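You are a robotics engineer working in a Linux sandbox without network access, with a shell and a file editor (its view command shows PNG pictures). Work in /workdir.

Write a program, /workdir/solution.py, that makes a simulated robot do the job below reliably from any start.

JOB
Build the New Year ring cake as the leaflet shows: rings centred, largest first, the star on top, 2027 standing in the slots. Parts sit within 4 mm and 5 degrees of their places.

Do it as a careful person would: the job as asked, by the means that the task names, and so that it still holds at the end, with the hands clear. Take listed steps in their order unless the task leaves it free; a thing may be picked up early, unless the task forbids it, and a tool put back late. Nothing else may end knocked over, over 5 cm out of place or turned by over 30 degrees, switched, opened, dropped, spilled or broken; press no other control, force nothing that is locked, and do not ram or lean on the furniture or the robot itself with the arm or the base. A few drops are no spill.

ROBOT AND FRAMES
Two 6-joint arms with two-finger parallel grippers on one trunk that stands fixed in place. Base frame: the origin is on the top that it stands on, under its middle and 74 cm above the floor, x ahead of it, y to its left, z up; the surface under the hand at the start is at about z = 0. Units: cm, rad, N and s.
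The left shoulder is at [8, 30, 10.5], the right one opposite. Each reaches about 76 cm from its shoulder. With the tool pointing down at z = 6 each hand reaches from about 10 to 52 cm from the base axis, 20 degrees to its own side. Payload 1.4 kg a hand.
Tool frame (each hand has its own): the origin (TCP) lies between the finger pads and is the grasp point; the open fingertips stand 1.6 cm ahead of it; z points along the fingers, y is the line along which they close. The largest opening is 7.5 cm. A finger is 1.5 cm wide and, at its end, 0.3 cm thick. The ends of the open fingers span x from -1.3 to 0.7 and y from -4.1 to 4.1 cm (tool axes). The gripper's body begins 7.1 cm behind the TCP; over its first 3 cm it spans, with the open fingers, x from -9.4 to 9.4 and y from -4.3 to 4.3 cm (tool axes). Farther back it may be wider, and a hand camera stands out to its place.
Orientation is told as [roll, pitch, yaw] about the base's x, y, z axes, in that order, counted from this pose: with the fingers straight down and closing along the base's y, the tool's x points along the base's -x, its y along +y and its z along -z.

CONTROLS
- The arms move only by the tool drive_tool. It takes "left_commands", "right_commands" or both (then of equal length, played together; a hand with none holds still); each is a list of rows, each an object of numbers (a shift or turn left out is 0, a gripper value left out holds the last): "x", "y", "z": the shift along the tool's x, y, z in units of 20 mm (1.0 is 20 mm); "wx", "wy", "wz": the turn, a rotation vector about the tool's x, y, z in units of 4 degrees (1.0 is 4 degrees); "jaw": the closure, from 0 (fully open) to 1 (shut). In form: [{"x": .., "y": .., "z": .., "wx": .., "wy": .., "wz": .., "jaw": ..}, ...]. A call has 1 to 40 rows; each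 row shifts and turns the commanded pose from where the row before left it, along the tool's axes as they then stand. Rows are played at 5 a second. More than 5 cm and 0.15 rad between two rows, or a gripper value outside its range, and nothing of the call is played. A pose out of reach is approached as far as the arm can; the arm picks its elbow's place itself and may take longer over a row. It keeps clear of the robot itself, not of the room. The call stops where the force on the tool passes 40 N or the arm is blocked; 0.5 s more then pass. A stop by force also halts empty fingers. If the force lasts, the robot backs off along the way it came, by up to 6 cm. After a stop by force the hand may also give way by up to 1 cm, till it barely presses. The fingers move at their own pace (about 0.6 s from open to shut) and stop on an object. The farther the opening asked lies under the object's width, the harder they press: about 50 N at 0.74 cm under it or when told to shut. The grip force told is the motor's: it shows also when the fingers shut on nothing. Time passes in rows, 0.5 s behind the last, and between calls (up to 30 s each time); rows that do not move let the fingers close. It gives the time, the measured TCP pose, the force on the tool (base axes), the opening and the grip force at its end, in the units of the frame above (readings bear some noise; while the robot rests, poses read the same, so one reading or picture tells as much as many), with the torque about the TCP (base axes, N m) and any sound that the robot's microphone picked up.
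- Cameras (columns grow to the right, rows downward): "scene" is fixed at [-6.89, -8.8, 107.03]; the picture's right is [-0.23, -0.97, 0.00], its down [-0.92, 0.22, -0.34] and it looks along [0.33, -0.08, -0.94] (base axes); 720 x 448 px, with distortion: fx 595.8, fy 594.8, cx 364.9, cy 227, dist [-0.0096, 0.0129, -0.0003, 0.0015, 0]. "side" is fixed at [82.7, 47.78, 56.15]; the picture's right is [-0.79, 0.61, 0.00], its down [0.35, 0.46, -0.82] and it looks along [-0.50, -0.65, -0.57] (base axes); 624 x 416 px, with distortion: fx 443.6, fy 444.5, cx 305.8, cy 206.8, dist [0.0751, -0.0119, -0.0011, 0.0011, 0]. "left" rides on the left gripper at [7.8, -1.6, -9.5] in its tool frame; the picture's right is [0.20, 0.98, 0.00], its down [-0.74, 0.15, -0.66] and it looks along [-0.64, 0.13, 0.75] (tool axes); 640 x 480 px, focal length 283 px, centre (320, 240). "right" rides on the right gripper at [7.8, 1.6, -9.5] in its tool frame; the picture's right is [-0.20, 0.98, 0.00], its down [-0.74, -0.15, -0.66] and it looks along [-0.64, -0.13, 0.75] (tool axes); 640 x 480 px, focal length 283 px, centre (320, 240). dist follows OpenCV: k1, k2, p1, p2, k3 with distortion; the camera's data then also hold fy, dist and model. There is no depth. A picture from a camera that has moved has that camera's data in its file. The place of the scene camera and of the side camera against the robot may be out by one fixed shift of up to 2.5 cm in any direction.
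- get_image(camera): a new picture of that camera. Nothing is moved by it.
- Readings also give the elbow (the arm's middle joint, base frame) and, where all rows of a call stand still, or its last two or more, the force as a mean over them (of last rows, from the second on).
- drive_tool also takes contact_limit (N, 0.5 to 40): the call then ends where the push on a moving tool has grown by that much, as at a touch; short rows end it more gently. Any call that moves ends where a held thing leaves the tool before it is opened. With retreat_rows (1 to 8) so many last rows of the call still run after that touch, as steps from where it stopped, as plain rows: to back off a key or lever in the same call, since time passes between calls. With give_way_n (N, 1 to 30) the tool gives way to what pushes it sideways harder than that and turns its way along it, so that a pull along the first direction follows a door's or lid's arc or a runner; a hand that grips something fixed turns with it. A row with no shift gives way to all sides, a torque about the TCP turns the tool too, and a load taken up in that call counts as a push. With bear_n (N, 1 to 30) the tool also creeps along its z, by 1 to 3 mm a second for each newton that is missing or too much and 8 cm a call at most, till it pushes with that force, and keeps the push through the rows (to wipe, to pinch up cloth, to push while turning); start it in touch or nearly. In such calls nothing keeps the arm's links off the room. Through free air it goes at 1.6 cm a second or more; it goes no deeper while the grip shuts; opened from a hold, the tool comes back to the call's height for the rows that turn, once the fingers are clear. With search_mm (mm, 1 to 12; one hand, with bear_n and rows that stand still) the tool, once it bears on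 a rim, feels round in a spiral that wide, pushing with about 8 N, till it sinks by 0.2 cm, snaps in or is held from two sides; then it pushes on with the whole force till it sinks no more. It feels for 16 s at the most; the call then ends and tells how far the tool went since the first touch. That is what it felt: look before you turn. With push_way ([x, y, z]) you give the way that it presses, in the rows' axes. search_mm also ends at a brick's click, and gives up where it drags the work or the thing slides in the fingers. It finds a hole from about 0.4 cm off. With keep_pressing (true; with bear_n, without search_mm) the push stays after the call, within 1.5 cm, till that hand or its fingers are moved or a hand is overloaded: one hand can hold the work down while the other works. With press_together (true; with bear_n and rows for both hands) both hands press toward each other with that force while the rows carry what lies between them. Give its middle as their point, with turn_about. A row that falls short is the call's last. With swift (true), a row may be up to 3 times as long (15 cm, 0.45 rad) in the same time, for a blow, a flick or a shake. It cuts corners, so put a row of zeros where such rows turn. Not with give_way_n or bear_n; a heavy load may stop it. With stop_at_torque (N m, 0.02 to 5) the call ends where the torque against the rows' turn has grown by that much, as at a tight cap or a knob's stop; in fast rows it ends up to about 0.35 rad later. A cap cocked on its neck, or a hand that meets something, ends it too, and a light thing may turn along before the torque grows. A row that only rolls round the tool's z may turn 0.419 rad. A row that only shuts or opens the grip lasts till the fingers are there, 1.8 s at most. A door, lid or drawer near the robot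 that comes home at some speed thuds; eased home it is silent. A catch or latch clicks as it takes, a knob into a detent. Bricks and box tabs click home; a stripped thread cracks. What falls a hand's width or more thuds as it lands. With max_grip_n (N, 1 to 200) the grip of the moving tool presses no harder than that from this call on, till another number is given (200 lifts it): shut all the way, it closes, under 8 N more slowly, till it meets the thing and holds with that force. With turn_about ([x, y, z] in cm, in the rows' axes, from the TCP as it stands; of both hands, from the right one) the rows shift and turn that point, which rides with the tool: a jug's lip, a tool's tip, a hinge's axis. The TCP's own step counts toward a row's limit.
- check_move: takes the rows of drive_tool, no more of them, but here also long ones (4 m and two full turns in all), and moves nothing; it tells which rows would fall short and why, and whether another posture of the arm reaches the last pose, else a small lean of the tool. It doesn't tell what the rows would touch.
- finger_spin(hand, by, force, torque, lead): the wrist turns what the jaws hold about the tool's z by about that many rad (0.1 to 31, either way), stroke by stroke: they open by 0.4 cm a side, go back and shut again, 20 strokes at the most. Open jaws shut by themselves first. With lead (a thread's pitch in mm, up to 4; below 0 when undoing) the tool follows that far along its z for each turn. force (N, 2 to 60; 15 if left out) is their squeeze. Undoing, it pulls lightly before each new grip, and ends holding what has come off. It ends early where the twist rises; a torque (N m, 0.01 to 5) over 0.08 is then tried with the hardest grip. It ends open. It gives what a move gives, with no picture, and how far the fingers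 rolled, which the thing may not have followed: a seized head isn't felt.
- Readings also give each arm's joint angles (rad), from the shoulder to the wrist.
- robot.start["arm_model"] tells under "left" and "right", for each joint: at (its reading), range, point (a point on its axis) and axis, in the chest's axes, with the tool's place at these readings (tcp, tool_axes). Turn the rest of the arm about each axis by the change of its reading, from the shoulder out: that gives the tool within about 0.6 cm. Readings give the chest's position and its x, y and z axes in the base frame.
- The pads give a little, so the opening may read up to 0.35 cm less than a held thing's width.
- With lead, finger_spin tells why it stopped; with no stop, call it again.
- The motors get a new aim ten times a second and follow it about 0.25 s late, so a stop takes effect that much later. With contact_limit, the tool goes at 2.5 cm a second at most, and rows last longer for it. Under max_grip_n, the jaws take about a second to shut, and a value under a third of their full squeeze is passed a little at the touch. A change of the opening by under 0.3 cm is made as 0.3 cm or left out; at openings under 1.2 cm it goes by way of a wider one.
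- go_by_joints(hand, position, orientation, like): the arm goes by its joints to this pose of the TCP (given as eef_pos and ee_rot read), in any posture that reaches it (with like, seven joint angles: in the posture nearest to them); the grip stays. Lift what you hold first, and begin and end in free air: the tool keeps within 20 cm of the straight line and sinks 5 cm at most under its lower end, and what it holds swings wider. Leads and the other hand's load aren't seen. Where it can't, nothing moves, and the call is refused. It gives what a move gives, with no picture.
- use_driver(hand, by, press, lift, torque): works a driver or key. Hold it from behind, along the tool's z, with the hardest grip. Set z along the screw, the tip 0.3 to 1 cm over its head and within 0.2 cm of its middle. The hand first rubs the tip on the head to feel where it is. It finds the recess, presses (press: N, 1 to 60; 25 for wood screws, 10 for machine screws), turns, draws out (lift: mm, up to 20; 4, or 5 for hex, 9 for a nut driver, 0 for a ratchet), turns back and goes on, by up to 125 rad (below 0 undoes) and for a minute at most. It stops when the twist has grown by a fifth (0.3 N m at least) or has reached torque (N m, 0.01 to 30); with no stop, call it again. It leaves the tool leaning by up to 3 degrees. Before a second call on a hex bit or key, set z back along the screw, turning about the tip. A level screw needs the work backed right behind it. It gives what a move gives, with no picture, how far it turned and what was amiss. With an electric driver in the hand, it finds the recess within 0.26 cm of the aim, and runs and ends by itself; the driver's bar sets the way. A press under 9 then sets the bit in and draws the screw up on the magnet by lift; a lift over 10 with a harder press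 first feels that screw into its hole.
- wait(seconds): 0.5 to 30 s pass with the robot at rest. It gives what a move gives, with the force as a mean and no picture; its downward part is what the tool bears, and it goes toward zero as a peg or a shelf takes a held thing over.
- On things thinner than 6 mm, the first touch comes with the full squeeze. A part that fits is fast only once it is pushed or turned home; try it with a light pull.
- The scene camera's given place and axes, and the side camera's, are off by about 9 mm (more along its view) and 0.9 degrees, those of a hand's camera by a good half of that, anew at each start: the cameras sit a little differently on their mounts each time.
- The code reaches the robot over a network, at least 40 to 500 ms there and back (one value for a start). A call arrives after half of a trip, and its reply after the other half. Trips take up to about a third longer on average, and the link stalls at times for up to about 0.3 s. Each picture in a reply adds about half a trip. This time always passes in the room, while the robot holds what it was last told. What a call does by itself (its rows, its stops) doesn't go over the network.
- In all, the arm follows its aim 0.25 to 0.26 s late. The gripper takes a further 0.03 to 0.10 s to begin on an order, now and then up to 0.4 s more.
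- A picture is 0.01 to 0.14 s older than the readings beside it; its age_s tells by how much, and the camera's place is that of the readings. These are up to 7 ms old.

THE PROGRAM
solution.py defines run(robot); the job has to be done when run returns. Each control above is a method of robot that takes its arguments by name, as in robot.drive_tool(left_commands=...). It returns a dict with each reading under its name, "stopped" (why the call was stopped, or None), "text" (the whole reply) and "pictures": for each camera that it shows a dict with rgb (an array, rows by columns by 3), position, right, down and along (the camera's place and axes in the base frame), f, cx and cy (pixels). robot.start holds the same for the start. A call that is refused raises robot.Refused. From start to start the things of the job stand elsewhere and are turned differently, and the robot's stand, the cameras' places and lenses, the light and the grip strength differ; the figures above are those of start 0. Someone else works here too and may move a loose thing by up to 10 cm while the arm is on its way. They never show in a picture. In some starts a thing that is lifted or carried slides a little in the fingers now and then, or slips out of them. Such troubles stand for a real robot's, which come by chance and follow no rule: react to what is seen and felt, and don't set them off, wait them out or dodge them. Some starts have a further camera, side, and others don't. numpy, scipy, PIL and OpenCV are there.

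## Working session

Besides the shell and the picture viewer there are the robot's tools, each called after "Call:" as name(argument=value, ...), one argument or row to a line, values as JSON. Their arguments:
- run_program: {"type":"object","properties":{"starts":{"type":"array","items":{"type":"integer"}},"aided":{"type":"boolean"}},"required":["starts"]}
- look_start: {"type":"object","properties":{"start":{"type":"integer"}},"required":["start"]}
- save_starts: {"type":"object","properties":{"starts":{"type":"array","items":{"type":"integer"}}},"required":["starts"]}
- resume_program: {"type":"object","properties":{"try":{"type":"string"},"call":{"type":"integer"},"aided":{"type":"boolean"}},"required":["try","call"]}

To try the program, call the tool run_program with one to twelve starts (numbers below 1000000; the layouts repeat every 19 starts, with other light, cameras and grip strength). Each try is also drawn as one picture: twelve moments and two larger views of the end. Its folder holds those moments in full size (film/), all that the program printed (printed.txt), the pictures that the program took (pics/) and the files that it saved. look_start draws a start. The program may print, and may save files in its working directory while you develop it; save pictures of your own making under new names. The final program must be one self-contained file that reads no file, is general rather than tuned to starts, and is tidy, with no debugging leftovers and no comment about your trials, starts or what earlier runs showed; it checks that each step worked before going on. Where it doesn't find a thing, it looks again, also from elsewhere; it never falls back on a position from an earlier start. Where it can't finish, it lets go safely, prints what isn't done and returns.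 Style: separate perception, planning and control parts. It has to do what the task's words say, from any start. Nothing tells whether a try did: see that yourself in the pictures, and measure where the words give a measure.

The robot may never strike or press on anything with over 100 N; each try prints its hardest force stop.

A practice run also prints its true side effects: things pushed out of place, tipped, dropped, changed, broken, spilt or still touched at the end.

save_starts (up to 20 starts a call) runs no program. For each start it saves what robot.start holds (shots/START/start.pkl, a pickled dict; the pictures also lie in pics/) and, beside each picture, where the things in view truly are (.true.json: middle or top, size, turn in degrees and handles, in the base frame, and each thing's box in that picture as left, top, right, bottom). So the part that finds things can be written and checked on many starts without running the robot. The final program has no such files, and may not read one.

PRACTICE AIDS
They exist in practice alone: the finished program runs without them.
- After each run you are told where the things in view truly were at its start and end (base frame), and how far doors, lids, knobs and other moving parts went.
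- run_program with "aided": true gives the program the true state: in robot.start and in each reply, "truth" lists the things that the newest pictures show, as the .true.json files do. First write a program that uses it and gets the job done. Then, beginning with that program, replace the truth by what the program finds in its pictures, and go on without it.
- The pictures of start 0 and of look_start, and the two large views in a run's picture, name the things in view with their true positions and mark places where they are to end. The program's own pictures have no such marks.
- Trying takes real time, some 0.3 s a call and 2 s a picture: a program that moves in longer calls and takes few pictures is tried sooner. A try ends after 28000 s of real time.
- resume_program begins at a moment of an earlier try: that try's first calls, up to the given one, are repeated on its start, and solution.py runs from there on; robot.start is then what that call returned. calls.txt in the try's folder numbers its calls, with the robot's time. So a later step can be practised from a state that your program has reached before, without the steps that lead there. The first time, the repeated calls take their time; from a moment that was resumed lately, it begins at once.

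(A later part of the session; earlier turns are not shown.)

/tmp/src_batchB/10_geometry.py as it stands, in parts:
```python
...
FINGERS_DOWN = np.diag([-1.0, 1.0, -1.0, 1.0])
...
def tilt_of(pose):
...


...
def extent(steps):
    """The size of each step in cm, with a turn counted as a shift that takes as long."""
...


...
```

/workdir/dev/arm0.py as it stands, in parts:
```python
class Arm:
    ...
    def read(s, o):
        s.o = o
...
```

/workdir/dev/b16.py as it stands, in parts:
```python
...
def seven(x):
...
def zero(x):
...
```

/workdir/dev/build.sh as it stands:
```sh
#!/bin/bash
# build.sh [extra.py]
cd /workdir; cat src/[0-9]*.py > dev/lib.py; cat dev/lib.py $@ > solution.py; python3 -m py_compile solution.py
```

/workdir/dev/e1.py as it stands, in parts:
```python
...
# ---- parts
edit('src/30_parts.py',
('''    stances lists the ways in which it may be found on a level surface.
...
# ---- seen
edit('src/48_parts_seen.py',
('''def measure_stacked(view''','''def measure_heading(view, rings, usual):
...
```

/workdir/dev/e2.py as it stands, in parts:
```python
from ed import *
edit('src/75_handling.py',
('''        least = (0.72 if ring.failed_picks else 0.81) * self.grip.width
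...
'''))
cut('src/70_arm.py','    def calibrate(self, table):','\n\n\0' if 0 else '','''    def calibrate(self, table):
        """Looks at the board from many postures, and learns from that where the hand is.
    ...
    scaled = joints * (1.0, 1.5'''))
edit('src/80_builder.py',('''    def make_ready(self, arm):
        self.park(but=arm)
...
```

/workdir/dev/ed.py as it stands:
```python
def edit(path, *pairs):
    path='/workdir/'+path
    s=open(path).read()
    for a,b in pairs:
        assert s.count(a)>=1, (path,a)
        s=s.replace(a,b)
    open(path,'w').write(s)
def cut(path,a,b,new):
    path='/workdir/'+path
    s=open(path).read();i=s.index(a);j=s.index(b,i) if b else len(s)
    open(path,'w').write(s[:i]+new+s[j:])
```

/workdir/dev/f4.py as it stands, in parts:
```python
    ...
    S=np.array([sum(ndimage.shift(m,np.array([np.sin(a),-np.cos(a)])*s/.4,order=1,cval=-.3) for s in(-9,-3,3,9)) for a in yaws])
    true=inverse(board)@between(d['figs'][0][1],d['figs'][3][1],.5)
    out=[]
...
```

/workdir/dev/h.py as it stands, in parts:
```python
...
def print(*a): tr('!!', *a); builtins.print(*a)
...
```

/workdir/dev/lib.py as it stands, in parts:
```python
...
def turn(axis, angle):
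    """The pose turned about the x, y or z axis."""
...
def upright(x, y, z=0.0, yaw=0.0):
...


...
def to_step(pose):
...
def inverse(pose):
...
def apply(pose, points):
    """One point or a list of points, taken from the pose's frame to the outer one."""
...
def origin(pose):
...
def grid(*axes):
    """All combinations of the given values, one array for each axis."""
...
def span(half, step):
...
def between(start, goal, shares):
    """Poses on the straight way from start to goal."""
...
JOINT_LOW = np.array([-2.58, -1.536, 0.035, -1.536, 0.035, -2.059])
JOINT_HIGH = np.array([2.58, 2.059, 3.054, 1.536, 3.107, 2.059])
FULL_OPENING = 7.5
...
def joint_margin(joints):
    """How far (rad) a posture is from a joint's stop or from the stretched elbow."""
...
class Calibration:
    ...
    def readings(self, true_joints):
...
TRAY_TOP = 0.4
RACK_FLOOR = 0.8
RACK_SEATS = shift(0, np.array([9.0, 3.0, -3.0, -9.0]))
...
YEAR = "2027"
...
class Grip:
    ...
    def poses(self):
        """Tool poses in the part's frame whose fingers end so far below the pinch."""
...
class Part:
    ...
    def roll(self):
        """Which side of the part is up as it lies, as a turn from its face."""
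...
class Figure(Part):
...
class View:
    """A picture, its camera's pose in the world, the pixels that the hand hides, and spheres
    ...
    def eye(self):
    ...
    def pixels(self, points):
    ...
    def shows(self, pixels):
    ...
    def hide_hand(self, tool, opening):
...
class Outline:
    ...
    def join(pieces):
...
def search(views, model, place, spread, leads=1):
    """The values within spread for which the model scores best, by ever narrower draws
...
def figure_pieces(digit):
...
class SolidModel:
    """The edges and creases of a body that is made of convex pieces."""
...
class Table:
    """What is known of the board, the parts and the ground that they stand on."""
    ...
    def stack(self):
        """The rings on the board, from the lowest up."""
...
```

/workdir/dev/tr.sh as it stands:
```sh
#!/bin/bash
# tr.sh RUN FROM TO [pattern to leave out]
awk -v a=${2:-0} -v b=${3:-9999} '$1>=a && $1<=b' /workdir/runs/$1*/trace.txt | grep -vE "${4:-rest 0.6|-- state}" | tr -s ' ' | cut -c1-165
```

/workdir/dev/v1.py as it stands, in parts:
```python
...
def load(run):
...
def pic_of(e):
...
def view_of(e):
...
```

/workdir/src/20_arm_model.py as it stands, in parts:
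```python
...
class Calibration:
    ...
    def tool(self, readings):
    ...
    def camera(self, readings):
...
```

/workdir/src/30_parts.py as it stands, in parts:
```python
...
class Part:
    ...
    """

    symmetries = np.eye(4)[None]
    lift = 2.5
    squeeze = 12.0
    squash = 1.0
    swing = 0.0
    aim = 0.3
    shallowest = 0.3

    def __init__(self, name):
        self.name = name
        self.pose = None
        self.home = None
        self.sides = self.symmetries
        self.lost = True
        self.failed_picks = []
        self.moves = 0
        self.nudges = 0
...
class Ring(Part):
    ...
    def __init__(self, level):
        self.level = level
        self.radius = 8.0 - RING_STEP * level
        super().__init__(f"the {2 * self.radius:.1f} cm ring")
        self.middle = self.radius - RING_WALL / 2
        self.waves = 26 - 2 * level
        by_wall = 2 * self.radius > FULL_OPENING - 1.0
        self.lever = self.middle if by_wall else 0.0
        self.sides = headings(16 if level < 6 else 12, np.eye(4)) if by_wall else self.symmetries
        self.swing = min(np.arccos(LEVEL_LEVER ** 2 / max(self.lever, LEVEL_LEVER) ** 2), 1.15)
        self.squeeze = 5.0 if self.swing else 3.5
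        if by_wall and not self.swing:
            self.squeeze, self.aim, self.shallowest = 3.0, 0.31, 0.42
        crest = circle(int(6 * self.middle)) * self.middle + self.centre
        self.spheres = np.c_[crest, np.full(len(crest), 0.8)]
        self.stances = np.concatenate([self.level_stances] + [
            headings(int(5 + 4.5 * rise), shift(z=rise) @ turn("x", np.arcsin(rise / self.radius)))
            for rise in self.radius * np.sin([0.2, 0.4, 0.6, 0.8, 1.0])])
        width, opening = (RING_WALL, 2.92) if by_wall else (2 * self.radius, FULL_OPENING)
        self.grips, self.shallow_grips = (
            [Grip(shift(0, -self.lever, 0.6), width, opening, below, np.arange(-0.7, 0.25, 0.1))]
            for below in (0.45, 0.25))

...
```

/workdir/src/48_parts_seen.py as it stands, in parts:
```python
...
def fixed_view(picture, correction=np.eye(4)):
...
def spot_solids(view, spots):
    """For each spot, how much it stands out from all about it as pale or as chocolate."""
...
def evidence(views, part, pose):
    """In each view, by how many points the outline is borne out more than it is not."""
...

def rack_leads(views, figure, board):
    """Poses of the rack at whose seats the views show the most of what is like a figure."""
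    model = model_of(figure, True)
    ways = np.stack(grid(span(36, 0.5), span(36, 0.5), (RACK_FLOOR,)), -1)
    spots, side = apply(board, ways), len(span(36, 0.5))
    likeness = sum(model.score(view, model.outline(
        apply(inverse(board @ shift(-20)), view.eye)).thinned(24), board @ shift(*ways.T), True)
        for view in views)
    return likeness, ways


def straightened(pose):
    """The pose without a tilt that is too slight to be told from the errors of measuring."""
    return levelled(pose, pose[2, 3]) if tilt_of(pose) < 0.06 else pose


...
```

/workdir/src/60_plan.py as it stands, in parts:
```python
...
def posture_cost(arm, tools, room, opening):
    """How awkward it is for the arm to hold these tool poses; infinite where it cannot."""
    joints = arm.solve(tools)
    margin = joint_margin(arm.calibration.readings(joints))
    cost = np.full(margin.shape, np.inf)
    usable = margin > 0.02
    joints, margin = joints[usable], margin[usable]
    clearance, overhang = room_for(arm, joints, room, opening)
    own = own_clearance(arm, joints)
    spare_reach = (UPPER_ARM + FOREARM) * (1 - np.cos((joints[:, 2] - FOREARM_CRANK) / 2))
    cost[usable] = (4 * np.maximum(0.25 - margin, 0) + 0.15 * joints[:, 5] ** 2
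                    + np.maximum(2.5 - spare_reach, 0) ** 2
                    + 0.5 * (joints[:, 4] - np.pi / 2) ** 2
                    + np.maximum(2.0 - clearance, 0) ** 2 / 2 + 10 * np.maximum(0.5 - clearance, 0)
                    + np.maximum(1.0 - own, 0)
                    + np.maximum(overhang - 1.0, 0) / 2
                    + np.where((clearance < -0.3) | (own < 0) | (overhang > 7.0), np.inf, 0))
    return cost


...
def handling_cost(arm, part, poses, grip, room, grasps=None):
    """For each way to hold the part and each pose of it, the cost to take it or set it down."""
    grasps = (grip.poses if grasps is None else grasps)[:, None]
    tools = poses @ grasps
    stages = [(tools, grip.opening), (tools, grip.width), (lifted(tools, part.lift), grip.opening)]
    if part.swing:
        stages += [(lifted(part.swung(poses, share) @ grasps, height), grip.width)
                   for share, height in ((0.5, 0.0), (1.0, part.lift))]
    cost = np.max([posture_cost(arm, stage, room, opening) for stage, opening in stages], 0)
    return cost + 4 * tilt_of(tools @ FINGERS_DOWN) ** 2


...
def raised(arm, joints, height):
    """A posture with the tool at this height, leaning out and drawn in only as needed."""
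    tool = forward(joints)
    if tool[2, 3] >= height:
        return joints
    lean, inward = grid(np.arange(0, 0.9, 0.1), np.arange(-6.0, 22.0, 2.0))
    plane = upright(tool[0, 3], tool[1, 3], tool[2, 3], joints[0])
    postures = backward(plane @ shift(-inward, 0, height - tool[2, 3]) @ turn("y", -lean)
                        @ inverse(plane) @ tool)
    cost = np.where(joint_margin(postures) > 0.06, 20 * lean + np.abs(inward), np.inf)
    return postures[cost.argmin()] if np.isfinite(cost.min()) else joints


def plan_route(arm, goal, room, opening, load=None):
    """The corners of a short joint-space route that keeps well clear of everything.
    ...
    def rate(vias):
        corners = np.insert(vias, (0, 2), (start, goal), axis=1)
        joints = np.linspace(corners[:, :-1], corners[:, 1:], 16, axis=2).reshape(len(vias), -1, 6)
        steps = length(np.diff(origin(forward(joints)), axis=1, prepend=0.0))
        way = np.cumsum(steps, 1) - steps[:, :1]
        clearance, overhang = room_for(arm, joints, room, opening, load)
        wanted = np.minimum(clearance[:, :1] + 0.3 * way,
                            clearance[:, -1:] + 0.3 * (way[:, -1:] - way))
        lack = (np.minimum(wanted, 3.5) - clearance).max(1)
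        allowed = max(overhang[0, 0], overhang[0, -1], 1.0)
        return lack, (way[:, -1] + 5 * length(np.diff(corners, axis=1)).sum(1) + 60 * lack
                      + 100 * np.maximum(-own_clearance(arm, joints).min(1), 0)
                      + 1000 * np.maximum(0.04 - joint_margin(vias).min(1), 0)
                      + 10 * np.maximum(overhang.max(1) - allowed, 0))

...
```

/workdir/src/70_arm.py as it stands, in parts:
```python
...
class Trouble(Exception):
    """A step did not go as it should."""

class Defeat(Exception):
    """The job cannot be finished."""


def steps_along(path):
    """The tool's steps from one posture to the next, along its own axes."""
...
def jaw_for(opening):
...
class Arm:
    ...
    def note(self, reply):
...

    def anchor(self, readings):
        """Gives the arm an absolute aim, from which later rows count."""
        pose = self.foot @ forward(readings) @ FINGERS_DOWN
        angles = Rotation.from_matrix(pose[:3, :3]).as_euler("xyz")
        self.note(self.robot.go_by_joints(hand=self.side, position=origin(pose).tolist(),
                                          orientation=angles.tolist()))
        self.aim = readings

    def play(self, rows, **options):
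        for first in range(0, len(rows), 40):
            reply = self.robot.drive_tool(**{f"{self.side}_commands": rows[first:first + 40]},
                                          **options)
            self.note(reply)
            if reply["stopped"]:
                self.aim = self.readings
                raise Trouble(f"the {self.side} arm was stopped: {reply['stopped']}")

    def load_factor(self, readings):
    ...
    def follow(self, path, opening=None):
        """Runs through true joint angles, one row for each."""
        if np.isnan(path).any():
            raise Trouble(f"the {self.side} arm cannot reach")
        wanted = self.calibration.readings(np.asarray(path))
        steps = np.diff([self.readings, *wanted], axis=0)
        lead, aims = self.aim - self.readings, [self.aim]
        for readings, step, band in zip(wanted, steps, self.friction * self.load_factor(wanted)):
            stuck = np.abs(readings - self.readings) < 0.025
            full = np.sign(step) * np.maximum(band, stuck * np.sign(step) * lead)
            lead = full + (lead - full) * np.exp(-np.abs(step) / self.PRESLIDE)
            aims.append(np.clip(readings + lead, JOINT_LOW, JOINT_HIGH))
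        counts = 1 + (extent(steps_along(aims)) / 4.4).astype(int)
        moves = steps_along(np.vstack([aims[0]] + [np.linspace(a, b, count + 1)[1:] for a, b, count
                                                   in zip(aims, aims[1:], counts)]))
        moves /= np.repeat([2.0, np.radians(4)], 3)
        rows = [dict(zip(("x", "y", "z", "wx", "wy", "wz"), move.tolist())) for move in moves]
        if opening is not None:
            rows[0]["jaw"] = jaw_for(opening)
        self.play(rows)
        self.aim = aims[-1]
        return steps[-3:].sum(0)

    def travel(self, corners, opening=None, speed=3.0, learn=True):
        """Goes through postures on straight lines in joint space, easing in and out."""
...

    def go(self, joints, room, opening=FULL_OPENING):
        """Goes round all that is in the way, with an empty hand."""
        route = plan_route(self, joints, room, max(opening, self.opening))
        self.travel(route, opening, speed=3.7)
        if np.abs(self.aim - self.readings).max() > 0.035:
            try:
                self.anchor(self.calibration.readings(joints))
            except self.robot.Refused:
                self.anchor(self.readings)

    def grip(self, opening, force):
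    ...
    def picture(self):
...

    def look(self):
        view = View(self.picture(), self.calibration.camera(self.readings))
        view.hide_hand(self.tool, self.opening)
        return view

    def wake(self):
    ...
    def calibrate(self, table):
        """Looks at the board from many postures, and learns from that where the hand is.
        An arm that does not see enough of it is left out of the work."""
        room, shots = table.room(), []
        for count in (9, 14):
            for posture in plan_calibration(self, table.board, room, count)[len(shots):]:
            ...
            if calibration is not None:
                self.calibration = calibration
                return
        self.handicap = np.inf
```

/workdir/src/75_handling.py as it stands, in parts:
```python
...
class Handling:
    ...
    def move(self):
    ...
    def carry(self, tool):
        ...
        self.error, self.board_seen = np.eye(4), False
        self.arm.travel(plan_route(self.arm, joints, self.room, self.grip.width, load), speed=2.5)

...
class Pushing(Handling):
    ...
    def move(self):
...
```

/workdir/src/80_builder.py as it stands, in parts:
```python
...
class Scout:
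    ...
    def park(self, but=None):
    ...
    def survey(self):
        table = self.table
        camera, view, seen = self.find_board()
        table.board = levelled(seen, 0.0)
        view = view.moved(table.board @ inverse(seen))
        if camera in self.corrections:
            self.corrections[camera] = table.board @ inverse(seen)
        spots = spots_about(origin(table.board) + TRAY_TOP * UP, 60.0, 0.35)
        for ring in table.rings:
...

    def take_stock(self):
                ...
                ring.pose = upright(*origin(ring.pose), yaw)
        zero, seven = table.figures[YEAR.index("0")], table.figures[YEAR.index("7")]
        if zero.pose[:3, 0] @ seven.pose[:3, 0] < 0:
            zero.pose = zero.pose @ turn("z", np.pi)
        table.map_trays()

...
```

```bash
cd /workdir/dev; export OMP_NUM_THREADS=1; sed -i "s/d\['figs'\]\[3\]\[1\],.5)/d['figs'][3][1],np.array([.5]))[0]/" f4.py; python3 f4.py
```

```text
049_start210 ['1.20 e0.4 y-0.08', '0.89 e6.3 y-0.12', '0.85 e10.9 y0.12'] 0.5
049_start211 ['1.20 e1.0 y-0.04', '0.88 e6.9 y-0.04', '0.85 e11.1 y0.12'] 0.4
049_start215 ['1.20 e0.5 y-0.04', '0.91 e5.7 y-0.12', '0.86 e11.6 y0.16'] 0.4
049_start219 ['1.20 e0.7 y-0.07', '0.91 e6.8 y-0.07', '0.86 e5.3 y-0.03'] 0.4
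049_start220 ['1.20 e0.4 y-0.03', '0.93 e4.7 y-0.11', '0.90 e11.9 y0.25'] 0.4
049_start222 ['1.20 e0.7 y-0.05', '0.97 e5.4 y-0.05', '0.90 e4.7 y-0.05'] 0.4
049_start223 ['1.20 e0.2 y-0.05', '0.94 e6.6 y-0.05', '0.91 e6.6 y-0.05'] 0.4
049_start226 ['1.20 e0.7 y-0.04', '0.86 e7.5 y-0.12', '0.84 e4.5 y0.04'] 0.4
054_start304 ['1.14 e0.5 y-0.03', '0.96 e6.2 y0.05', '0.79 e5.4 y0.05'] 0.4
054_start307 ['1.15 e0.8 y-0.03', '0.88 e5.9 y0.01', '0.77 e6.8 y-0.07'] 0.4
054_start309 ['1.20 e0.7 y0.01', '0.92 e5.9 y0.05', '0.92 e5.9 y0.05'] 0.3
054_start310 ['1.20 e0.5 y-0.04', '0.89 e5.7 y-0.04', '0.88 e5.6 y0.00'] 0.4
054_start312 ['1.17 e0.6 y-0.03', '0.85 e6.5 y-0.07', '0.81 e5.6 y-0.11'] 0.7
054_start313 ['1.20 e0.9 y-0.01', '0.89 e6.1 y0.03', '0.85 e5.7 y-0.01'] 0.4
054_start314 ['1.20 e0.8 y-0.07', '1.01 e5.7 y0.17', '0.93 e6.7 y-0.03'] 0.4
054_start315 ['1.20 e0.4 y-0.11', '0.90 e6.7 y-0.03', '0.89 e6.5 y0.05'] 0.4
054_start316 ['1.20 e0.5 y-0.09', '0.89 e6.1 y-0.13', '0.87 e6.3 y-0.05'] 0.4
054_start319 ['1.20 e1.4 y-0.05', '0.92 e5.8 y0.03', '0.87 e7.1 y0.07'] 0.4
054_start320 ['1.20 e0.7 y-0.06', '0.91 e7.4 y-0.02', '0.90 e5.4 y0.10'] 0.3
054_start322 ['1.20 e0.8 y-0.08', '0.91 e7.3 y0.04', '0.86 e6.5 y-0.12'] 0.4
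```

```bash
cd /workdir; export OMP_NUM_THREADS=1; cat > /tmp/e.py <<'E'
import sys,re; sys.path.insert(0,'dev')
from ed import edit,cut
s=open('src/48_parts_seen.py').read()
a=s.index('def rack_leads');b=s.index('def straightened')
s=s[:a]+'''def spot_rack(view, board):
    """The pose of the rack: where four pale things stand in a row, as far apart as its seats."""
    step = 0.4
    axis, yaws = span(42.0, step), span(np.pi / 2, 0.04)
    scores = spot_solids(view, apply(board, np.stack(grid(axis, axis, (TRAY_TOP,)), -1)))
    scores = cv2.dilate(np.clip(scores, -0.3, 0.3).reshape(len(axis), -1), np.ones((3, 3)))
    rows = np.array([sum(np.roll(scores, np.round(-way[:2] / step).astype(int), (0, 1))
                         for way in origin(turn("z", yaw) @ RACK_SEATS)) for yaw in yaws]).ravel()
    yaw, x, y = (values[rows > rows.max() - 0.05] for values in grid(yaws, axis, axis))
    return board @ upright(np.median(x), np.median(y), RACK_FLOOR, np.median(yaw))


def measure_rack(views, rack, figures):
    """The figures that the views show in the rack's seats, with their poses."""
    def fitted(order, spread):
        def place(values):
            return rack @ upright(values[..., 0], values[..., 1], 0.0, values[..., 2])

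        model = SolidModel([(apply(seat, corners), material)
                            for figure, seat in zip(order, RACK_SEATS)
                            for corners, material in figure_pieces(figure.digit)], 0.75)
        return place(search(views, model, place, np.array(spread))[0])

    @cache
    def support(figure, seat):
        return evidence(views, figure, rack @ RACK_SEATS[seat]).sum()

    views = [view for view in views
             if view.shows(view.pixels(apply(rack @ RACK_SEATS, Figure.centre))).any()]
    if not views:
        return []
    order = [figures[YEAR.index("2")]] * len(figures)
    for spread in ((0.8, 0.8, 0.06), (0.3, 0.4, 0.02)):
        rack = fitted(order, spread)
        support.cache_clear()
        order = max(itertools.permutations(figures),
                    key=lambda order: sum(map(support, order, range(len(order)))))
    measure_rack.log = [[round(support(figures[k], seat)) for k in (1, 0, 3)] for seat in range(4)], len(views)
    return [(figure, rack @ RACK_SEATS[seat]) for seat, figure in enumerate(order)
            if support(figure, seat) > -1000]


'''+s[b:]
open('src/48_parts_seen.py','w').write(s)
E
python3 /tmp/e.py; cd dev; ./build.sh; cat > f5.py <<'E'
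from v1 import *
import time
D=pickle.load(open('/tmp/rack.pkl','rb'))
for run,d in list(D.items())[int(sys.argv[1])::2]:
    t0=time.time();board=d['board'];sv=fixed_view(pic_of(d['scene']),d['corr']['scene'])
    rack=spot_rack(sv,board);true=between(d['figs'][0][1],d['figs'][3][1],np.array([.5]))[0]
    views=[view_of(e) for e in d['views']]
    F=Table([np.eye(4)]*2).figures
    r=measure_rack(views,rack,F)
    print(run[-3:],to_step(inverse(true)@rack)[[0,1,5]],''.join(f.digit for f,_ in r),to_step(inverse(true)@between(r[0][1],r[3][1],np.array([.5]))[0])[[0,1,5]],measure_rack.log,round(time.time()-t0,1),flush=True)
E
python3 f5.py 0 > /tmp/o0 & python3 f5.py 1 > /tmp/o1; wait; cat /tmp/o0 /tmp/o1
```

```text
210 [ 0.38  0.14 -0.  ] 7220 [ 0.02 -0.03 -0.  ] ([[-195, -107, 236], [-64, 224, -120], [-30, 162, -88], [106, -38, -101]], 8) 5.2
215 [0.26 0.38 0.  ] 7220 [ 0.   -0.02  0.01] ([[-232, -180, 488], [-60, 566, -238], [-32, 464, -132], [386, 78, -116]], 16) 10.1
220 [-0.13  0.49  0.01] 7220 [-0.13  0.14 -0.01] ([[-358, -284, 230], [-162, 236, -266], [-153, 103, -204], [64, -17, -46]], 10) 6.4
223 [ 0.44 -0.21 -0.01] 7220 [ 0.05 -0.02 -0.01] ([[-262, -224, 244], [-152, 350, -306], [-140, 308, -222], [250, -49, -168]], 15) 8.8
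304 [ 0.49 -0.23  0.01] 7220 [ 0.03 -0.18  0.01] ([[-240, -213, 207], [-112, 210, -212], [-86, 257, -174], [206, -111, -234]], 14) 8.2
309 [ 0.34 -0.17  0.01] 7220 [ 0.09  0.11 -0.01] ([[-116, -128, 172], [-29, 169, -100], [-79, 148, -89], [137, -99, -98]], 9) 5.6
312 [ 0.51 -0.14 -0.03] 7220 [-0.01 -0.06 -0.  ] ([[-193, -257, 284], [-140, 256, -214], [-64, 229, -136], [139, -55, -123]], 13) 8.2
314 [0.01 0.49 0.01] 7220 [ 0.01 -0.02  0.01] ([[-112, -180, 301], [-153, 318, -258], [-150, 347, -214], [175, -14, -154]], 14) 8.4
316 [ 0.47  0.48 -0.01] 7220 [ 0.05  0.11 -0.  ] ([[-126, -107, 120], [-74, 208, -113], [-41, 278, -168], [310, -70, -158]], 10) 6.1
320 [ 0.    0.2  -0.02] 7220 [-0.03  0.    0.01] ([[-287, -255, 404], [-164, 550, -356], [-124, 655, -306], [476, -20, -233]], 18) 12.2
211 [ 0.77 -0.61  0.  ] 7220 [ 0.05 -0.23  0.01] ([[-94, -162, 436], [47, 418, -175], [50, 297, -36], [208, 37, -33]], 14) 9.4
219 [0.01 0.49 0.01] 7220 [-0.01  0.02  0.  ] ([[-162, -109, 290], [-104, 350, -186], [-93, 298, -191], [294, 2, -98]], 13) 7.9
222 [ 0.43  0.57 -0.01] 7220 [ 0.04 -0.02  0.01] ([[-232, -189, 246], [-88, 303, -150], [-76, 286, -188], [211, -75, -182]], 13) 7.6
226 [ 0.23  0.26 -0.  ] 7220 [ 0.02 -0.05 -0.01] ([[-164, -196, 320], [-136, 371, -278], [-58, 376, -230], [334, -58, -236]], 15) 9.4
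307 [ 0.46 -0.67 -0.01] 7220 [ 0.09  0.02 -0.  ] ([[-203, -203, 222], [-78, 215, -172], [-24, 299, -153], [308, -29, -138]], 13) 7.5
310 [0.26 0.38 0.  ] 7220 [-0.01  0.02  0.  ] ([[-269, -209, 392], [-140, 400, -296], [-61, 378, -240], [331, 33, -145]], 16) 10.0
313 [ 0.18  0.01 -0.01] 7220 [ 0.04  0.01 -0.  ] ([[-206, -74, 298], [-53, 313, -147], [9, 284, -106], [318, 9, -118]], 11) 6.9
315 [ 0.05  0.13 -0.03] 7220 [-0.12  0.12 -0.01] ([[-398, -320, 297], [-94, 188, -192], [-94, 152, -138], [126, -21, -80]], 11) 7.0
319 [ 0.39 -0.17 -0.01] 7220 [-0.04 -0.08 -0.01] ([[-192, -192, 224], [-174, 380, -266], [-191, 392, -309], [254, -74, -190]], 14) 8.8
322 [-0.09 -0.07 -0.  ] 7220 [ 0.1   0.09 -0.02] ([[-203, -168, 98], [-134, 238, -170], [-84, 344, -246], [268, -76, -216]], 13) 7.8
```

```bash
cd /workdir; export OMP_NUM_THREADS=1; cat > /tmp/e.py <<'E'
import sys,re; sys.path.insert(0,'dev')
from ed import edit,cut
edit('src/48_parts_seen.py',('''    measure_rack.log = [[round(support(figures[k], seat)) for k in (1, 0, 3)] for seat in range(4)], len(views)
''',''),("if support(figure, seat) > -1000]","if support(figure, seat) > 25]"))
edit('src/70_arm.py',('''        """Looks at the board from many postures, and learns from that where the hand is.
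        An arm that does not see enough of it is left out of the work."""''','''        """Looks at the board from many postures, learns from that where the hand is, and
        returns the views. An arm that does not see enough of it is left out of the work."""'''),
('''                self.calibration = calibration
                return
        self.handicap = np.inf
''','''                self.calibration = calibration
                return [self.view(*shot) for shot in shots]
        self.handicap = np.inf
        return []
'''),
('''    def look(self):
        view = View(self.picture(), self.calibration.camera(self.readings))
        view.hide_hand(self.tool, self.opening)
        return view
''','''    def view(self, readings, picture):
        view = View(picture, self.calibration.camera(readings))
        view.hide_hand(self.calibration.tool(readings), self.opening)
        return view

    def look(self):
        return self.view(self.readings, self.picture())
'''))
edit('src/80_builder.py',('''        table = self.table
        for arm in sorted(self.arms, key=lambda arm: -arm.handicap):
            if not arm.calibration.sightings:
                self.park(but=arm)
                arm.calibrate(table)
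        for part in table.parts:
''','''        table, views = self.table, []
        for arm in sorted(self.arms, key=lambda arm: -arm.handicap):
            if not arm.calibration.sightings:
                self.park(but=arm)
                views += arm.calibrate(table)
        rack = spot_rack(self.first_overview[0][1], table.board)
        for figure, pose in measure_rack(views, rack, table.figures):
            figure.pose, figure.lost = pose, False
        for part in table.parts:
'''),('''        zero, seven = table.figures[YEAR.index("0")], table.figures[YEAR.index("7")]
        if zero.pose[:3, 0] @ seven.pose[:3, 0] < 0:
            zero.pose = zero.pose @ turn("z", np.pi)
''',''))
E
python3 /tmp/e.py; grep -n "def joint_margin" -A6 src/20_arm_model.py; sed -n 1,40p src/20_arm_model.py; grep -n "class Calibration" -A62 src/20_arm_model.py; dev/tr.sh 054_start319 500 2000 | grep -n -B12 -A6 '!!' | tail -60
```

```text
84:def joint_margin(joints):
85-    """How far (rad) a posture is from a joint's stop or from the stretched elbow."""
86-    low = JOINT_LOW + np.array([0, 0, FOREARM_CRANK + 0.25, 0, 0.3, 0])
87-    high = JOINT_HIGH - np.array([0, 0, 0.15, 0, 0.3, 0])
88-    margin = np.minimum(joints - low, high - joints).min(-1)
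89-    return np.where(np.isnan(margin), -1.0, margin)
90-
# ======================================================================================
# Models: the arm and its hand
# ======================================================================================

SHOULDER = (2.0, 10.5)
UPPER_ARM = 26.4
FOREARM = np.hypot(6.0, 24.5)
FOREARM_CRANK = np.arctan2(6.0, 24.5)
WRIST_LINK = 7.4
WRIST_TO_TOOL = turn("x", -np.pi / 2) @ shift(4.4, 0.0, 16.63)
JOINT_LOW = np.array([-2.58, -1.536, 0.035, -1.536, 0.035, -2.059])
JOINT_HIGH = np.array([2.58, 2.059, 3.054, 1.536, 3.107, 2.059])
FULL_OPENING = 7.5

# Corners of one finger in the tool frame; y counts from its pad.
FINGER = {
    "tip": (0.45, 0.07, 1.74), "nail": (0.60, 0.30, 1.66), "knee": (0.68, 0.75, -1.18),
    "shoulder": (0.68, 2.66, -5.70), "heel": (-0.65, -0.03, 1.37), "back": (-5.02, 0.22, -3.65),
    "root": (0.68, 0.0, -5.70), "far root": (-8.6, 0.0, -5.70), "far shoulder": (-8.6, 2.0, -5.70),
}

FINGER_EDGES = (("tip", "nail"), ("nail", "knee"), ("knee", "shoulder"), ("tip", "heel"),
                ("heel", "back"))


def shut_fingers():
    """Points along the edges of the shut fingers."""
    edges = np.vstack([np.linspace(FINGER[start], FINGER[end], 16) for start, end in FINGER_EDGES])
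    return np.vstack([edges, edges * (1, -1, 1)])


def fingertip_height(tool, opening):
    corners = np.array([FINGER[name] for name in ("tip", "nail", "heel")]) + (0, opening / 2, 0)
    return apply(tool, np.vstack([corners, corners * (1, -1, 1)]))[:, 2].min()


def nominal_mount(side):
    """The pose of a hand's camera in its tool frame."""
    sign = 1.0 if side == "right" else -1.0
    mount = shift(7.8, 1.6 * sign, -9.45)
117:class Calibration:
118-    """Maps an arm's joint readings to where its tool and camera truly are.
119-
120-    The unknowns are the foot's place, joint offsets, sag and play under gravity, and the
121-    camera's mount. They are fitted to camera poses that were measured on the cake board.
122-    """
123-
124-    SPREAD = np.r_[[2.0] * 2, [0.05] * 6, [0.004] * 6, [0.006] * 6, [0.03] * 3, [0.003] * 3]
125-
126-    def __init__(self, foot, mount):
127-        self.foot = foot
128-        self.seen_mount = mount
129-        self.values = np.zeros(len(self.SPREAD))
130-        self.sightings = []
131-
132-    def _parts(self, values=None):
133-        values = self.values if values is None else values
134-        return np.split(values, [2, 8, 14, 20])
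135-
136-    def _error(self, torques, values=None):
137-        _, offset, sag, play, _ = self._parts(values)
138-        return offset + sag * torques + play * np.tanh(torques / 0.05)
139-
140-    def base(self, values=None):
141-        return self.foot @ shift(*self._parts(values)[0])
142-
143-    def mount(self, values=None):
144-        return self.seen_mount @ from_step(self._parts(values)[4])
145-
146-    def true_joints(self, readings):
147-        return readings + self._error(gravity_torques(readings))
148-
149-    def readings(self, true_joints):
150-        readings = true_joints - self._parts()[1]
151-        return true_joints - self._error(gravity_torques(readings))
152-
153-    def tool(self, readings):
154-        return self.base() @ forward(self.true_joints(readings))
155-
156-    def camera(self, readings):
157-        return self.tool(readings) @ self.mount()
158-
159-    def learn(self, readings, camera, landmark, covariance):
160-        """Adds a measured camera pose; the covariance is that of the landmark's pose."""
161-        covariance = covariance + np.diag([0.03] * 3 + [0.001] * 3) ** 2
162-        weight = np.linalg.cholesky(np.linalg.inv(covariance)).T
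163-        self.sightings.append((readings, gravity_torques(readings), camera, landmark, weight))
164-        self.fit()
165-
166-    def fit(self):
167-        readings, torques, cameras, landmarks, weights = map(np.array, zip(*self.sightings))
168-        measured = inverse(landmarks) @ cameras
169-
170-        def misfit(values):
171-            tools = self.base(values) @ forward(readings + self._error(torques, values))
172-            steps = to_step(measured @ inverse(tools @ self.mount(values)) @ landmarks)
173-            return np.r_[(weights @ steps[..., None]).ravel(), values / self.SPREAD]
174-
175-        self.values = least_squares(misfit, self.values, x_scale=self.SPREAD, loss="soft_l1",
176-                                    f_scale=2.0, max_nfev=15).x
177-
178-
248-1273 #182 rest 1.5 0.00/0 step [0. 0. 0.] err [15.62 34.98 3.7 ] T0/90 
249-1273 #182 rest 3.0 0.76/29 step [ 2.03 -7.31 -0. ] err [17.66 27.65 3.7 ] T0/90 
250:1273 !! Trouble: a figure 7 has moved
251-1273 look_at [18.21 36.94 1.2 ] 0
252-1289 look_at [18.21 36.94 1.2 ] 1
253-1297 #184 recognise 7:26/-55 7:23/-49
254-1297 look_at [18.21 36.94 1.2 ] 2
255-1311 #185 recognise 7:-39/31/-6
256-1332 look_at [23.2 26. 0.4] 0
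257-1344 look_at [23.2 26. 0.4] 1
258-1352 #188 recognise 7:23/-57/-9/46 7:11/-12/5/37 7:34/-66/-6/50 7:40/0/25/8 7:2/-28/20/-25
259-1352 found a figure 7 [20.15 17.5 3.3 ] Y88 err [22.48 8.17 2.65] T94/90
260-1352 a figure 7 right cost 23.4 width 0.8 pitch 1.8 [20.15 17.5 3.3 ] -> [ 17.14 -56.36 2.1 ]
261-1371 #189 rest 1.5 0.62/77 step [-1.31 0.54 0. ] err [21.16 8.69 2.65] T94/90 
262-1373 #190 rest 0.4 0.73/38 step [-0.05 -0.6 -0.01] err [21.11 8.08 2.64] T94/90 
263-1378 lowered to -0.37 [ -5.5 -11.5 -0.9]
264:1384 !! Trouble: a figure 7 is not in the fingers
265-1384 look_at [18.79 17.45 3.28] 0
266-1391 look_at [18.79 17.45 3.28] 1
267-1397 #192 recognise 7:24/29 7:22/37 7:41/38
268-1397 found a figure 7 [23.5 18.22 -0.66] Y87 err [23.13 7.77 1.58] T24/90
269-1397 a figure 7 right cost 1.3 width 0.8 pitch -0.0 [23.5 18.22 -0.66] -> [ 24.82 -33.88 1.2 ]
270-1412 #193 rest 1.5 0.85/101 step [ 3.07 -0.11 0. ] err [26.21 7.81 1.65] T21/90 
271:1412 !! Trouble: a figure 7 has moved
272-1412 look_at [26.57 18.11 -0.65] 0
273-1415 look_at [26.57 18.11 -0.65] 1
274-1422 #195 recognise 7:29/24 7:-31/50 7:24/33 7:62/12
275-1422 found a figure 7 [30.95 18.06 -1.23] Y-93 err [30.29 7.71 1.06] T22/90
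276-1422 a figure 7 right cost 2.0 width 0.8 pitch -0.2 [30.95 18.06 -1.23] -> [ 24.82 -33.88 1.2 ]
277-1438 #196 rest 1.5 0.61/60 step [-2. 0.3 -0.02] err [28.31 8.04 1.05] T21/90 
278-1444 #197 rest 0.4 0.42/45 step [-1.1 -0.06 -0.17] err [27.2 8.13 0.93] T18/90 
279-1444 #197 rest 0.8 0.74/125 step [-0.22 -0.44 -0.5 ] err [28.1 7.97 0.66] T13/90 
280-1451 lowered to -0.12 [3.1 5.8 1.1]
281:1458 !! Trouble: a figure 7 is not in the fingers
282-1458 look_at [28.73 17.91 -1.76] 0
283-1460 look_at [28.73 17.91 -1.76] 1
284-1467 #199 recognise 7:20/0
285-1467 look_at [28.73 17.91 -1.76] 2
286-1480 #200 recognise
287-1501 look_at [23.2 26. 0.4] 0
--
303-1654 look_at [54.4 -9.6 0.4] 1
304-1658 #213 recognise 7:-27/0/-55/28 7:-27/0/21/-45 7:-29/0/40/-25
305-1658 look_at [54.4 -9.6 0.4] 2
306-1678 #214 recognise 7:0/32/0/10 7:0/43/-45/7
307-1678 look_at [22.8 28.4 0.4] 0
308-1694 look_at [22.8 28.4 0.4] 1
309-1702 #216 recognise 7:0/0/21/37 7:0/0/-6/19 7:0/0/5/18
310-1702 found a figure 7 [19.05 17.68 2.53] Y87 err [21.37 8.31 1.87] T95/90
311-1730 a figure 7 left cost 24.3 width 0.8 pitch -1.6 [19.05 17.68 2.53] -> [20.14 12.44 2.1 ]
312-1737 #217 rest 1.5 0.74/114 step [ 1.17 -0.62 0.01] err [22.54 7.65 1.88] T95/90 
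313-1743 #218 rest 0.4 0.73/114 step [-0.26 -0.08 0.01] err [22.28 7.58 1.89] T95/90 
314-1749 lowered to 0.08 [ 0.3 -0.3 2.2]
315:1755 !! Trouble: a figure 7 is not in the fingers
316-1755 look_at [19.96 16.98 2.55] 0
317-1775 look_at [19.96 16.98 2.55] 1
318-1781 #220 recognise 7:5/36 7:-12/24
319-1781 look_at [19.96 16.98 2.55] 2
320-1798 #221 recognise 7:-54/-8/22 7:-52/-32/43
321-1818 look_at [42.4 26.8 0.4] 0
```

```bash
cd /workdir; python3 - <<'E'
import glob,re,numpy as np
for d in sorted(glob.glob('runs/0[45]*/trace.txt')):
    if d<'runs/044': continue
    L=open(d).read().split('\n');last=''
    for l in L:
        if 'recognise' in l: last=l
        m=re.search(r'found (a figure (\d)|the star) \[(.*?)\].*err \[(.*?)\] T(\d+)/(\d+)',l)
        if m and int(l.split()[0])>260:
            k=m[2] or 'star';e=np.linalg.norm([float(x) for x in m[4].split()])
            ev=[[int(x) for x in w.split(':')[1].split('/')] for w in last.split()[3:] if w.startswith(k+':')]
            ev=[v for v in ev if sorted(v)[-2]>=20 and min(v)>=-10]
            print(d[5:17],k,'err %.1f'%e,'T',m[5],m[6],'z',m[3].split()[2],max(ev,key=sum) if ev else None)
E
dev/tr.sh 054_start319 560 1130 | grep -B8 -A3 '!!' | head -70
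```

```text
 926 #138 held 0.78 4.25/11 [ 0.16 -0. 0.01 0.02 0.02 0.01 1. ] err [ 0.06 -0.02 -0.14] T0/1 OFF [0. 0.] z0.3 T1 Y-1
 926 seat [ 0.07 -0.01 -0.01] board 1.00/51
 931 #139 rest 0.5 0.89/163 step [ 0.1 -0.01 -0.19] err [ 0.04 -0.02 -0.16] T0/0 OFF [0.1 0. ] z-0.1 T0 Y0
 931 judged [ 0.14 0.02 -0.16] board 1.00/51
 931 a figure 0 right cost 0.8 width 0.8 pitch 0.1 [ 11.76 -71.43 -0.85] -> [ 24.91 -23.85 1.2 ]
 944 #140 rest 1.5 0.76/100 step [-0.55 0.35 0.02] err [ -4.19 -35.63 -1.68] T10/0 
 948 #141 rest 0.4 0.86/172 step [ 0.01 0.09 -0.03] err [ -4.18 -35.46 -1.72] T11/0 
 953 lowered to 0.05 [-0.9 1.1 2.6]
 960 !! Trouble: a figure 0 is not in the fingers
 960 look_at [ 11.22 -70.99 -0.87] 0
 965 look_at [ 11.22 -70.99 -0.87] 1
 971 #143 recognise 0:-67/30Traceback (most recent call last):
  File "<stdin>", line 11, in <module>
IndexError: list index out of range
```

```bash
cd /workdir; python3 - <<'E'
import glob,re,numpy as np
for d in sorted(glob.glob('runs/0[45]*/trace.txt')):
    if d<'runs/044': continue
    L=open(d).read().split('\n');last=''
    for l in L:
        if 'recognise' in l: last=l
        m=re.search(r'found (a figure (\d)|the star) \[(.*?)\].*err \[(.*?)\] T(\d+)/(\d+)',l)
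        if m and int(l.split()[0])>260:
            k=m[2] or 'star';e=np.linalg.norm([float(x) for x in m[4].split()])
            ev=[[int(x) for x in w.split(':')[1].split('/')] for w in last.split()[3:] if w.startswith(k+':')]
            ev=[v for v in ev if len(v)>1 and sorted(v)[-2]>=20 and min(v)>=-10]
            print(d[5:17],k,'err %.1f'%e,'T',m[5],m[6],'z',m[3].split()[2],max(ev,key=sum) if ev else None)
E
grep -n "def plan_route" -A3 src/60_plan.py; grep -nE "left the tool|TEXT" runs/054_start319/trace.txt | head; grep -E '!!|MOVED' runs/054_start319/trace.txt | head -12 | cut -c1-200
```

```text
044_start110 0 err 20.6 T 0 103 z 13.92 None
047_start110 0 err 0.3 T 101 103 z 3.32 [53, 31, 44, 52]
047_start110 2 err 0.3 T 23 24 z 0.99 [36, 57]
048_start21/ 7 err 0.2 T 21 21 z 0.91 [62, 20, 39]
049_start211 0 err 0.4 T 0 0 z 1.07 [0, 0, 30, 33]
049_start211 0 err 0.4 T 0 0 z 1.16 [0, 46, 50]
049_start211 2 err 0.5 T 0 0 z 0.87 [0, 0, 35, 55]
054_start307 0 err 0.1 T 0 0 z 0.75 [22, 0, 45, 60]
054_start309 2 err 0.2 T 102 104 z 1.6 [40, 42, 50, 68]
054_start312 0 err 55.9 T 5 0 z 1.2 [0, 69, 0, 89]
054_start312 2 err 46.3 T 4 0 z -0.84 [0, 39, 39, 0]
054_start312 2 err 41.2 T 10 0 z 1.21 [0, 32, 0, 65]
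054_start314 0 err 0.2 T 0 0 z 0.94 [0, 45, 44]
054_start314 0 err 0.3 T 0 0 z 1. [0, 41, 45]
054_start316 2 err 0.1 T 111 110 z 2.32 [42, 48, 59, 52]
054_start316 0 err 0.2 T 0 0 z 0.28 [0, 30, 46, 49]
054_start319 0 err 36.3 T 9 0 z -0.85 [0, 0, 88, 37]
054_start319 0 err 0.3 T 0 0 z 0.88 [0, 0, 44, 42]
054_start319 7 err 24.1 T 94 90 z 3.3 [40, 0, 25, 8]
054_start319 7 err 24.5 T 24 90 z -0.66 [41, 38]
054_start319 7 err 31.3 T 22 90 z -1.23 [24, 33]
054_start319 7 err 23.0 T 95 90 z 2.53 [0, 0, 21, 37]
437:def plan_route(arm, goal, room, opening, load=None):
438-    """The corners of a short joint-space route that keeps well clear of everything.
439-
440-    Routes over the top are tried first; the best is varied at random while it is too close.
 960 !! Trouble: a figure 0 is not in the fingers
1258 !! Trouble: the right arm cannot reach
1273 !! Trouble: a figure 7 has moved
1384 !! Trouble: a figure 7 is not in the fingers
1412 !! Trouble: a figure 7 has moved
1458 !! Trouble: a figure 7 is not in the fingers
1755 !! Trouble: a figure 7 is not in the fingers
2002 !! Giving up: the time is up
2012 !! Not in place: a figure 2, a figure 7.
```

```bash
cd /workdir; export OMP_NUM_THREADS=1; cat > /tmp/e.py <<'E'
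import sys,re; sys.path.insert(0,'dev')
from ed import edit,cut
edit('src/70_arm.py',('''class Defeat(Exception):''','''class Shortfall(Trouble):
    """An arm has not come to where it was sent."""


class Defeat(Exception):'''),
('''        for first in range(0, len(rows), 40):
            reply = self.robot.drive_tool(**{f"{self.side}_commands": rows[first:first + 40]},
                                          **options)
            self.note(reply)
            if reply["stopped"]:
                self.aim = self.readings
                raise Trouble(f"the {self.side} arm was stopped: {reply['stopped']}")
''','''        reply = self.robot.drive_tool(**{f"{self.side}_commands": rows}, **options)
        self.note(reply)
        if reply["stopped"]:
            self.aim = self.readings
            raise Trouble(f"the {self.side} arm was stopped: {reply['stopped']}")
'''),
('''            aims.append(np.clip(readings + lead, JOINT_LOW, JOINT_HIGH))
        counts = 1 + (extent(steps_along(aims)) / 4.4).astype(int)
        moves = steps_along(np.vstack([aims[0]] + [np.linspace(a, b, count + 1)[1:] for a, b, count
                                                   in zip(aims, aims[1:], counts)]))
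        moves /= np.repeat([2.0, np.radians(4)], 3)
        rows = [dict(zip(("x", "y", "z", "wx", "wy", "wz"), move.tolist())) for move in moves]
        if opening is not None:
            rows[0]["jaw"] = jaw_for(opening)
        self.play(rows)
        self.aim = aims[-1]
        return steps[-3:].sum(0)
''','''            aims.append(np.clip(readings + lead, JOINT_LOW + 0.012, JOINT_HIGH - 0.012))
        counts = 1 + (extent(steps_along(aims)) / 4.4).astype(int)
        aims = np.vstack([np.linspace(a, b, count + 1)[1:]
                          for a, b, count in zip(aims, aims[1:], counts)])
        for first in range(0, len(aims), 40):
            self.aim_through(aims[first:first + 40], opening)
        return steps[-3:].sum(0)

    def aim_through(self, aims, opening):
        """Plays one row for each aim, and makes sure that the arm has come along."""
        moves = steps_along([self.aim, *aims]) / np.repeat([2.0, np.radians(4)], 3)
        rows = [dict(zip(("x", "y", "z", "wx", "wy", "wz"), move.tolist())) for move in moves]
        if opening is not None:
            rows[0]["jaw"] = jaw_for(opening)
        self.play(rows)
        self.aim = aims[-1]
        if np.abs(self.aim - self.readings).max() > 0.12:
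            self.aim = self.readings
            self.anchor(self.readings)
            raise Shortfall(f"the {self.side} arm has fallen short")
'''),
('''    def go(self, joints, room, opening=FULL_OPENING):
        """Goes round all that is in the way, with an empty hand."""
        route = plan_route(self, joints, room, max(opening, self.opening))
        self.travel(route, opening, speed=3.7)
''','''    def go_round(self, joints, room, width, load=None, **options):
        """Goes round all that is in the way; by a new route if it falls short on the first."""
        with contextlib.suppress(Shortfall):
            return self.travel(plan_route(self, joints, room, width, load), **options)
        return self.travel(plan_route(self, joints, room, width, load), **options)

    def go(self, joints, room, opening=FULL_OPENING):
        """Goes to a posture with an empty hand."""
        self.go_round(joints, room, max(opening, self.opening), opening=opening, speed=3.7)
'''))
edit('src/75_handling.py',("self.arm.travel(plan_route(self.arm, joints, self.room, self.grip.width, load), speed=2.5)","self.arm.go_round(joints, self.room, self.grip.width, load, speed=2.5)"))
edit('src/60_plan.py',("cost = np.where(joint_margin(postures) > 0.06, 20","cost = np.where(arm.margin(postures) > 0.07, 20"),
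("+ 1000 * np.maximum(0.04 - joint_margin(vias).min(1), 0)","+ 3000 * np.maximum(min(0.06, *arm.margin([start, goal]))\n                                          - arm.margin(vias).min(1), 0)"),
("    margin = joint_margin(arm.calibration.readings(joints))\n","    margin = arm.margin(joints)\n"),
("    return cost + 4 * tilt_of(tools @ FINGERS_DOWN) ** 2\n","    lean = tilt_of(tools @ FINGERS_DOWN)\n    return cost + 4 * lean ** 2 + 30 * np.maximum(lean - part.safe_lean, 0)\n"))
edit('src/70_arm.py',('''    def anchor(self, readings):''','''    def margin(self, joints):
        return joint_margin(self.calibration.readings(np.asarray(joints)))

    def anchor(self, readings):'''))
edit('src/30_parts.py',("    shallowest = 0.3\n","    shallowest = 0.3\n    safe_lean = np.pi\n"),
("        self.squeeze = 5.0 if self.swing else 3.5\n","        self.squeeze = 5.0 if self.swing else 3.5\n        if self.swing:\n            self.safe_lean = 0.45\n"))
E
python3 /tmp/e.py; sed -n 1,24p src/10_geometry.py; cat dev/q1.py; dev/build.sh; cat dev/r2.py | head -40
```

```text
"""Builds the New Year ring cake: ten rings, largest first, the star, then 2027.

Lengths are in cm and angles in rad. A pose is a 4 x 4 matrix; most functions also take
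stacks of poses. The file has five parts: geometry, models, perception, planning, control.
"""
import copy
import itertools
from dataclasses import dataclass, replace
from functools import cache, cached_property

import cv2
import numpy as np
from scipy.optimize import least_squares
from scipy.spatial import ConvexHull
from scipy.spatial.transform import Rotation

# ======================================================================================
# Geometry
# ======================================================================================

UP = np.array([0.0, 0.0, 1.0])
FINGERS_DOWN = np.diag([-1.0, 1.0, -1.0, 1.0])


"plans all layouts from the truth"
from v1 import *
import lib,json,time,multiprocessing as mp
def builder(k):
    class R: pass
    r=R();r.start=pickle.load(open(f'/workdir/shots/{k}/start.pkl','rb'));b=Builder(r);t=b.table
    tt={}
    for f in glob.glob(f'/workdir/shots/{k}/pics/*.true.json'):
        x=json.load(open(f));x=x if isinstance(x,list) else x['things']
        for o in x: tt[(o['name'],tuple(o['centre']),max(o['size']))]=o
    tt=list(tt.values());pose=lambda o,z:upright(*o['centre'][:2],z,np.radians(o['yaw']+90))
    t.board=pose(next(o for o in tt if 'board' in o['name']),0)
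    for p in t.rings: p.pose=pose(min((o for o in tt if 'ring' in o['name']),key=lambda o:abs(max(o['size'])-2*p.radius)),.4)@turn('z',-np.pi/2)
    t.star.pose=pose(next(o for o in tt if 'star' in o['name']),.4)
    twos=[o for o in tt if 'two' in o['name']]
    for p in t.figures: p.pose=pose(twos.pop() if p.digit=='2' else next(o for o in tt if {'0':'zero','7':'seven'}[p.digit] in o['name']),.8)
    for p in t.parts: p.lost=False
    t.map_ground();t.map_trays()
    d=[length(origin(a.foot)-origin(t.board)) for a in b.arms]
    for a,x in zip(b.arms,d): a.handicap=min((x-min(d))/10,2.)
    return b
def clear(plan,p,t):
    a=plan.arm;room=t.room(p);tools=np.array([p.pose@plan.stance@plan.grasp,plan.goal@plan.grasp]);j=a.solve(tools)
    return min(room_for(a,j,room,o)[0].min() for o in (plan.grip.width,plan.grip.width+1.5)),own_clearance(a,j).min()
def job(k):
    b=builder(k);t=b.table;out=[];t0=time.time()
    for n in range(25):
        p=b.next_part()
        if p is None: break
        plan=plan_move(b.arms,t,p);c,o=clear(plan,p,t);tip=tilt_of(plan.stance)
        name=p.name.replace(' cm ring','').split()[-1]
        out.append('%s%s%.0f'%(name,plan.arm.side[0].upper(),plan.cost)+('e' if isinstance(p,Figure) and plan.grip.width>1 else 'f' if isinstance(p,Star) and plan.grip.width<1 else '')+('c%.1f'%c if c<1 else '')+('o%.1f'%o if o<1 else '')+('t%.2f'%tip if tip>.01 else ''))
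        if not np.isfinite(plan.cost): break
        p.pose=plan.goal
    return '%2d '%k+' '.join(out)+' %.0fs'%(time.time()-t0)
if __name__=='__main__':
    for s in mp.Pool(2).imap(job,list(map(int,sys.argv[1:])) or range(19)): print(s,flush=True)
import re,sys,glob,numpy as np
def vec(s): return np.array(s.split(),float)
rows=[]
for d in sorted(sum([glob.glob('/workdir/runs/%s*'%p) for p in sys.argv[1:]],[])):
    L=open(d+'/trace.txt').read().split('\n');cur=None
    for l in L:
        m=re.search(r'^ *(\d+) the (\S+) cm ring (\w+) cost (\S+) width \S+ pitch (\S+) \[(.*?)\] -> \[(.*?)\]',l)
        if m:
            cur=dict(run=d[-3:],t=int(m[1]),ring=m[2],arm=m[3][0],cost=float(m[4]),pitch=float(m[5]),a=vec(m[6]),b=vec(m[7]),z=[],x=[],errz=None,ev=[],off=None,open=[]);rows.append(cur);continue
        if ' cost ' in l or 'look_at' in l: cur=None
        if cur is None: continue
        m=re.search(r'held (\S+) (\S+)/\S+ \[(.*?)\]',l)
        if m: v=vec(m[3]);cur['z'].append(v[2]);cur['x'].append(v[0]);cur['open'].append(float(m[2]))
        m=re.search(r'rest 0.4 .* err \[(.*?)\]',l)
        if m: cur['errz']=vec(m[1])[2]
        m=re.search(r'rest 0.5 .* OFF \[(.*?)\]',l)
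        if m: cur['off']=np.hypot(*vec(m[1]))
        if '!!' in l: cur['ev'].append('DROP' if 'left the tool' in l or 'not in the f' in l else l.split('Trouble: ')[-1][-25:])
import pickle;pickle.dump(rows,open('/tmp/rows.pkl','wb'))
for r in rows:
    kind=('T' if r['a'][2]>1.1 else 'g')+('n' if np.hypot(*(r['a']-r['b'])[:2])<1 else '>')+('T' if r['b'][2]>1.1 else 'g')
    if r['ev'] or kind!='g>T' or (r['off'] or 0)>.25 or (r['z'] and min(r['z'])<-.3):
        foot=np.array([6,30 if r['arm']=='l' else -30])
        print(r['run'],r['t'],r['ring'],r['arm'],kind,'R%.0f'%np.hypot(*(r['a'][:2]-foot)),'z%.1f'%r['a'][2],'ez',r['errz'],'z',' '.join('%.0f'%(10*z) for z in r['z']),'| x',' '.join('%.0f'%(10*z) for z in r['x']),'off',r['off'] and round(r['off'],2),*r['ev'])
print(len(rows))
```

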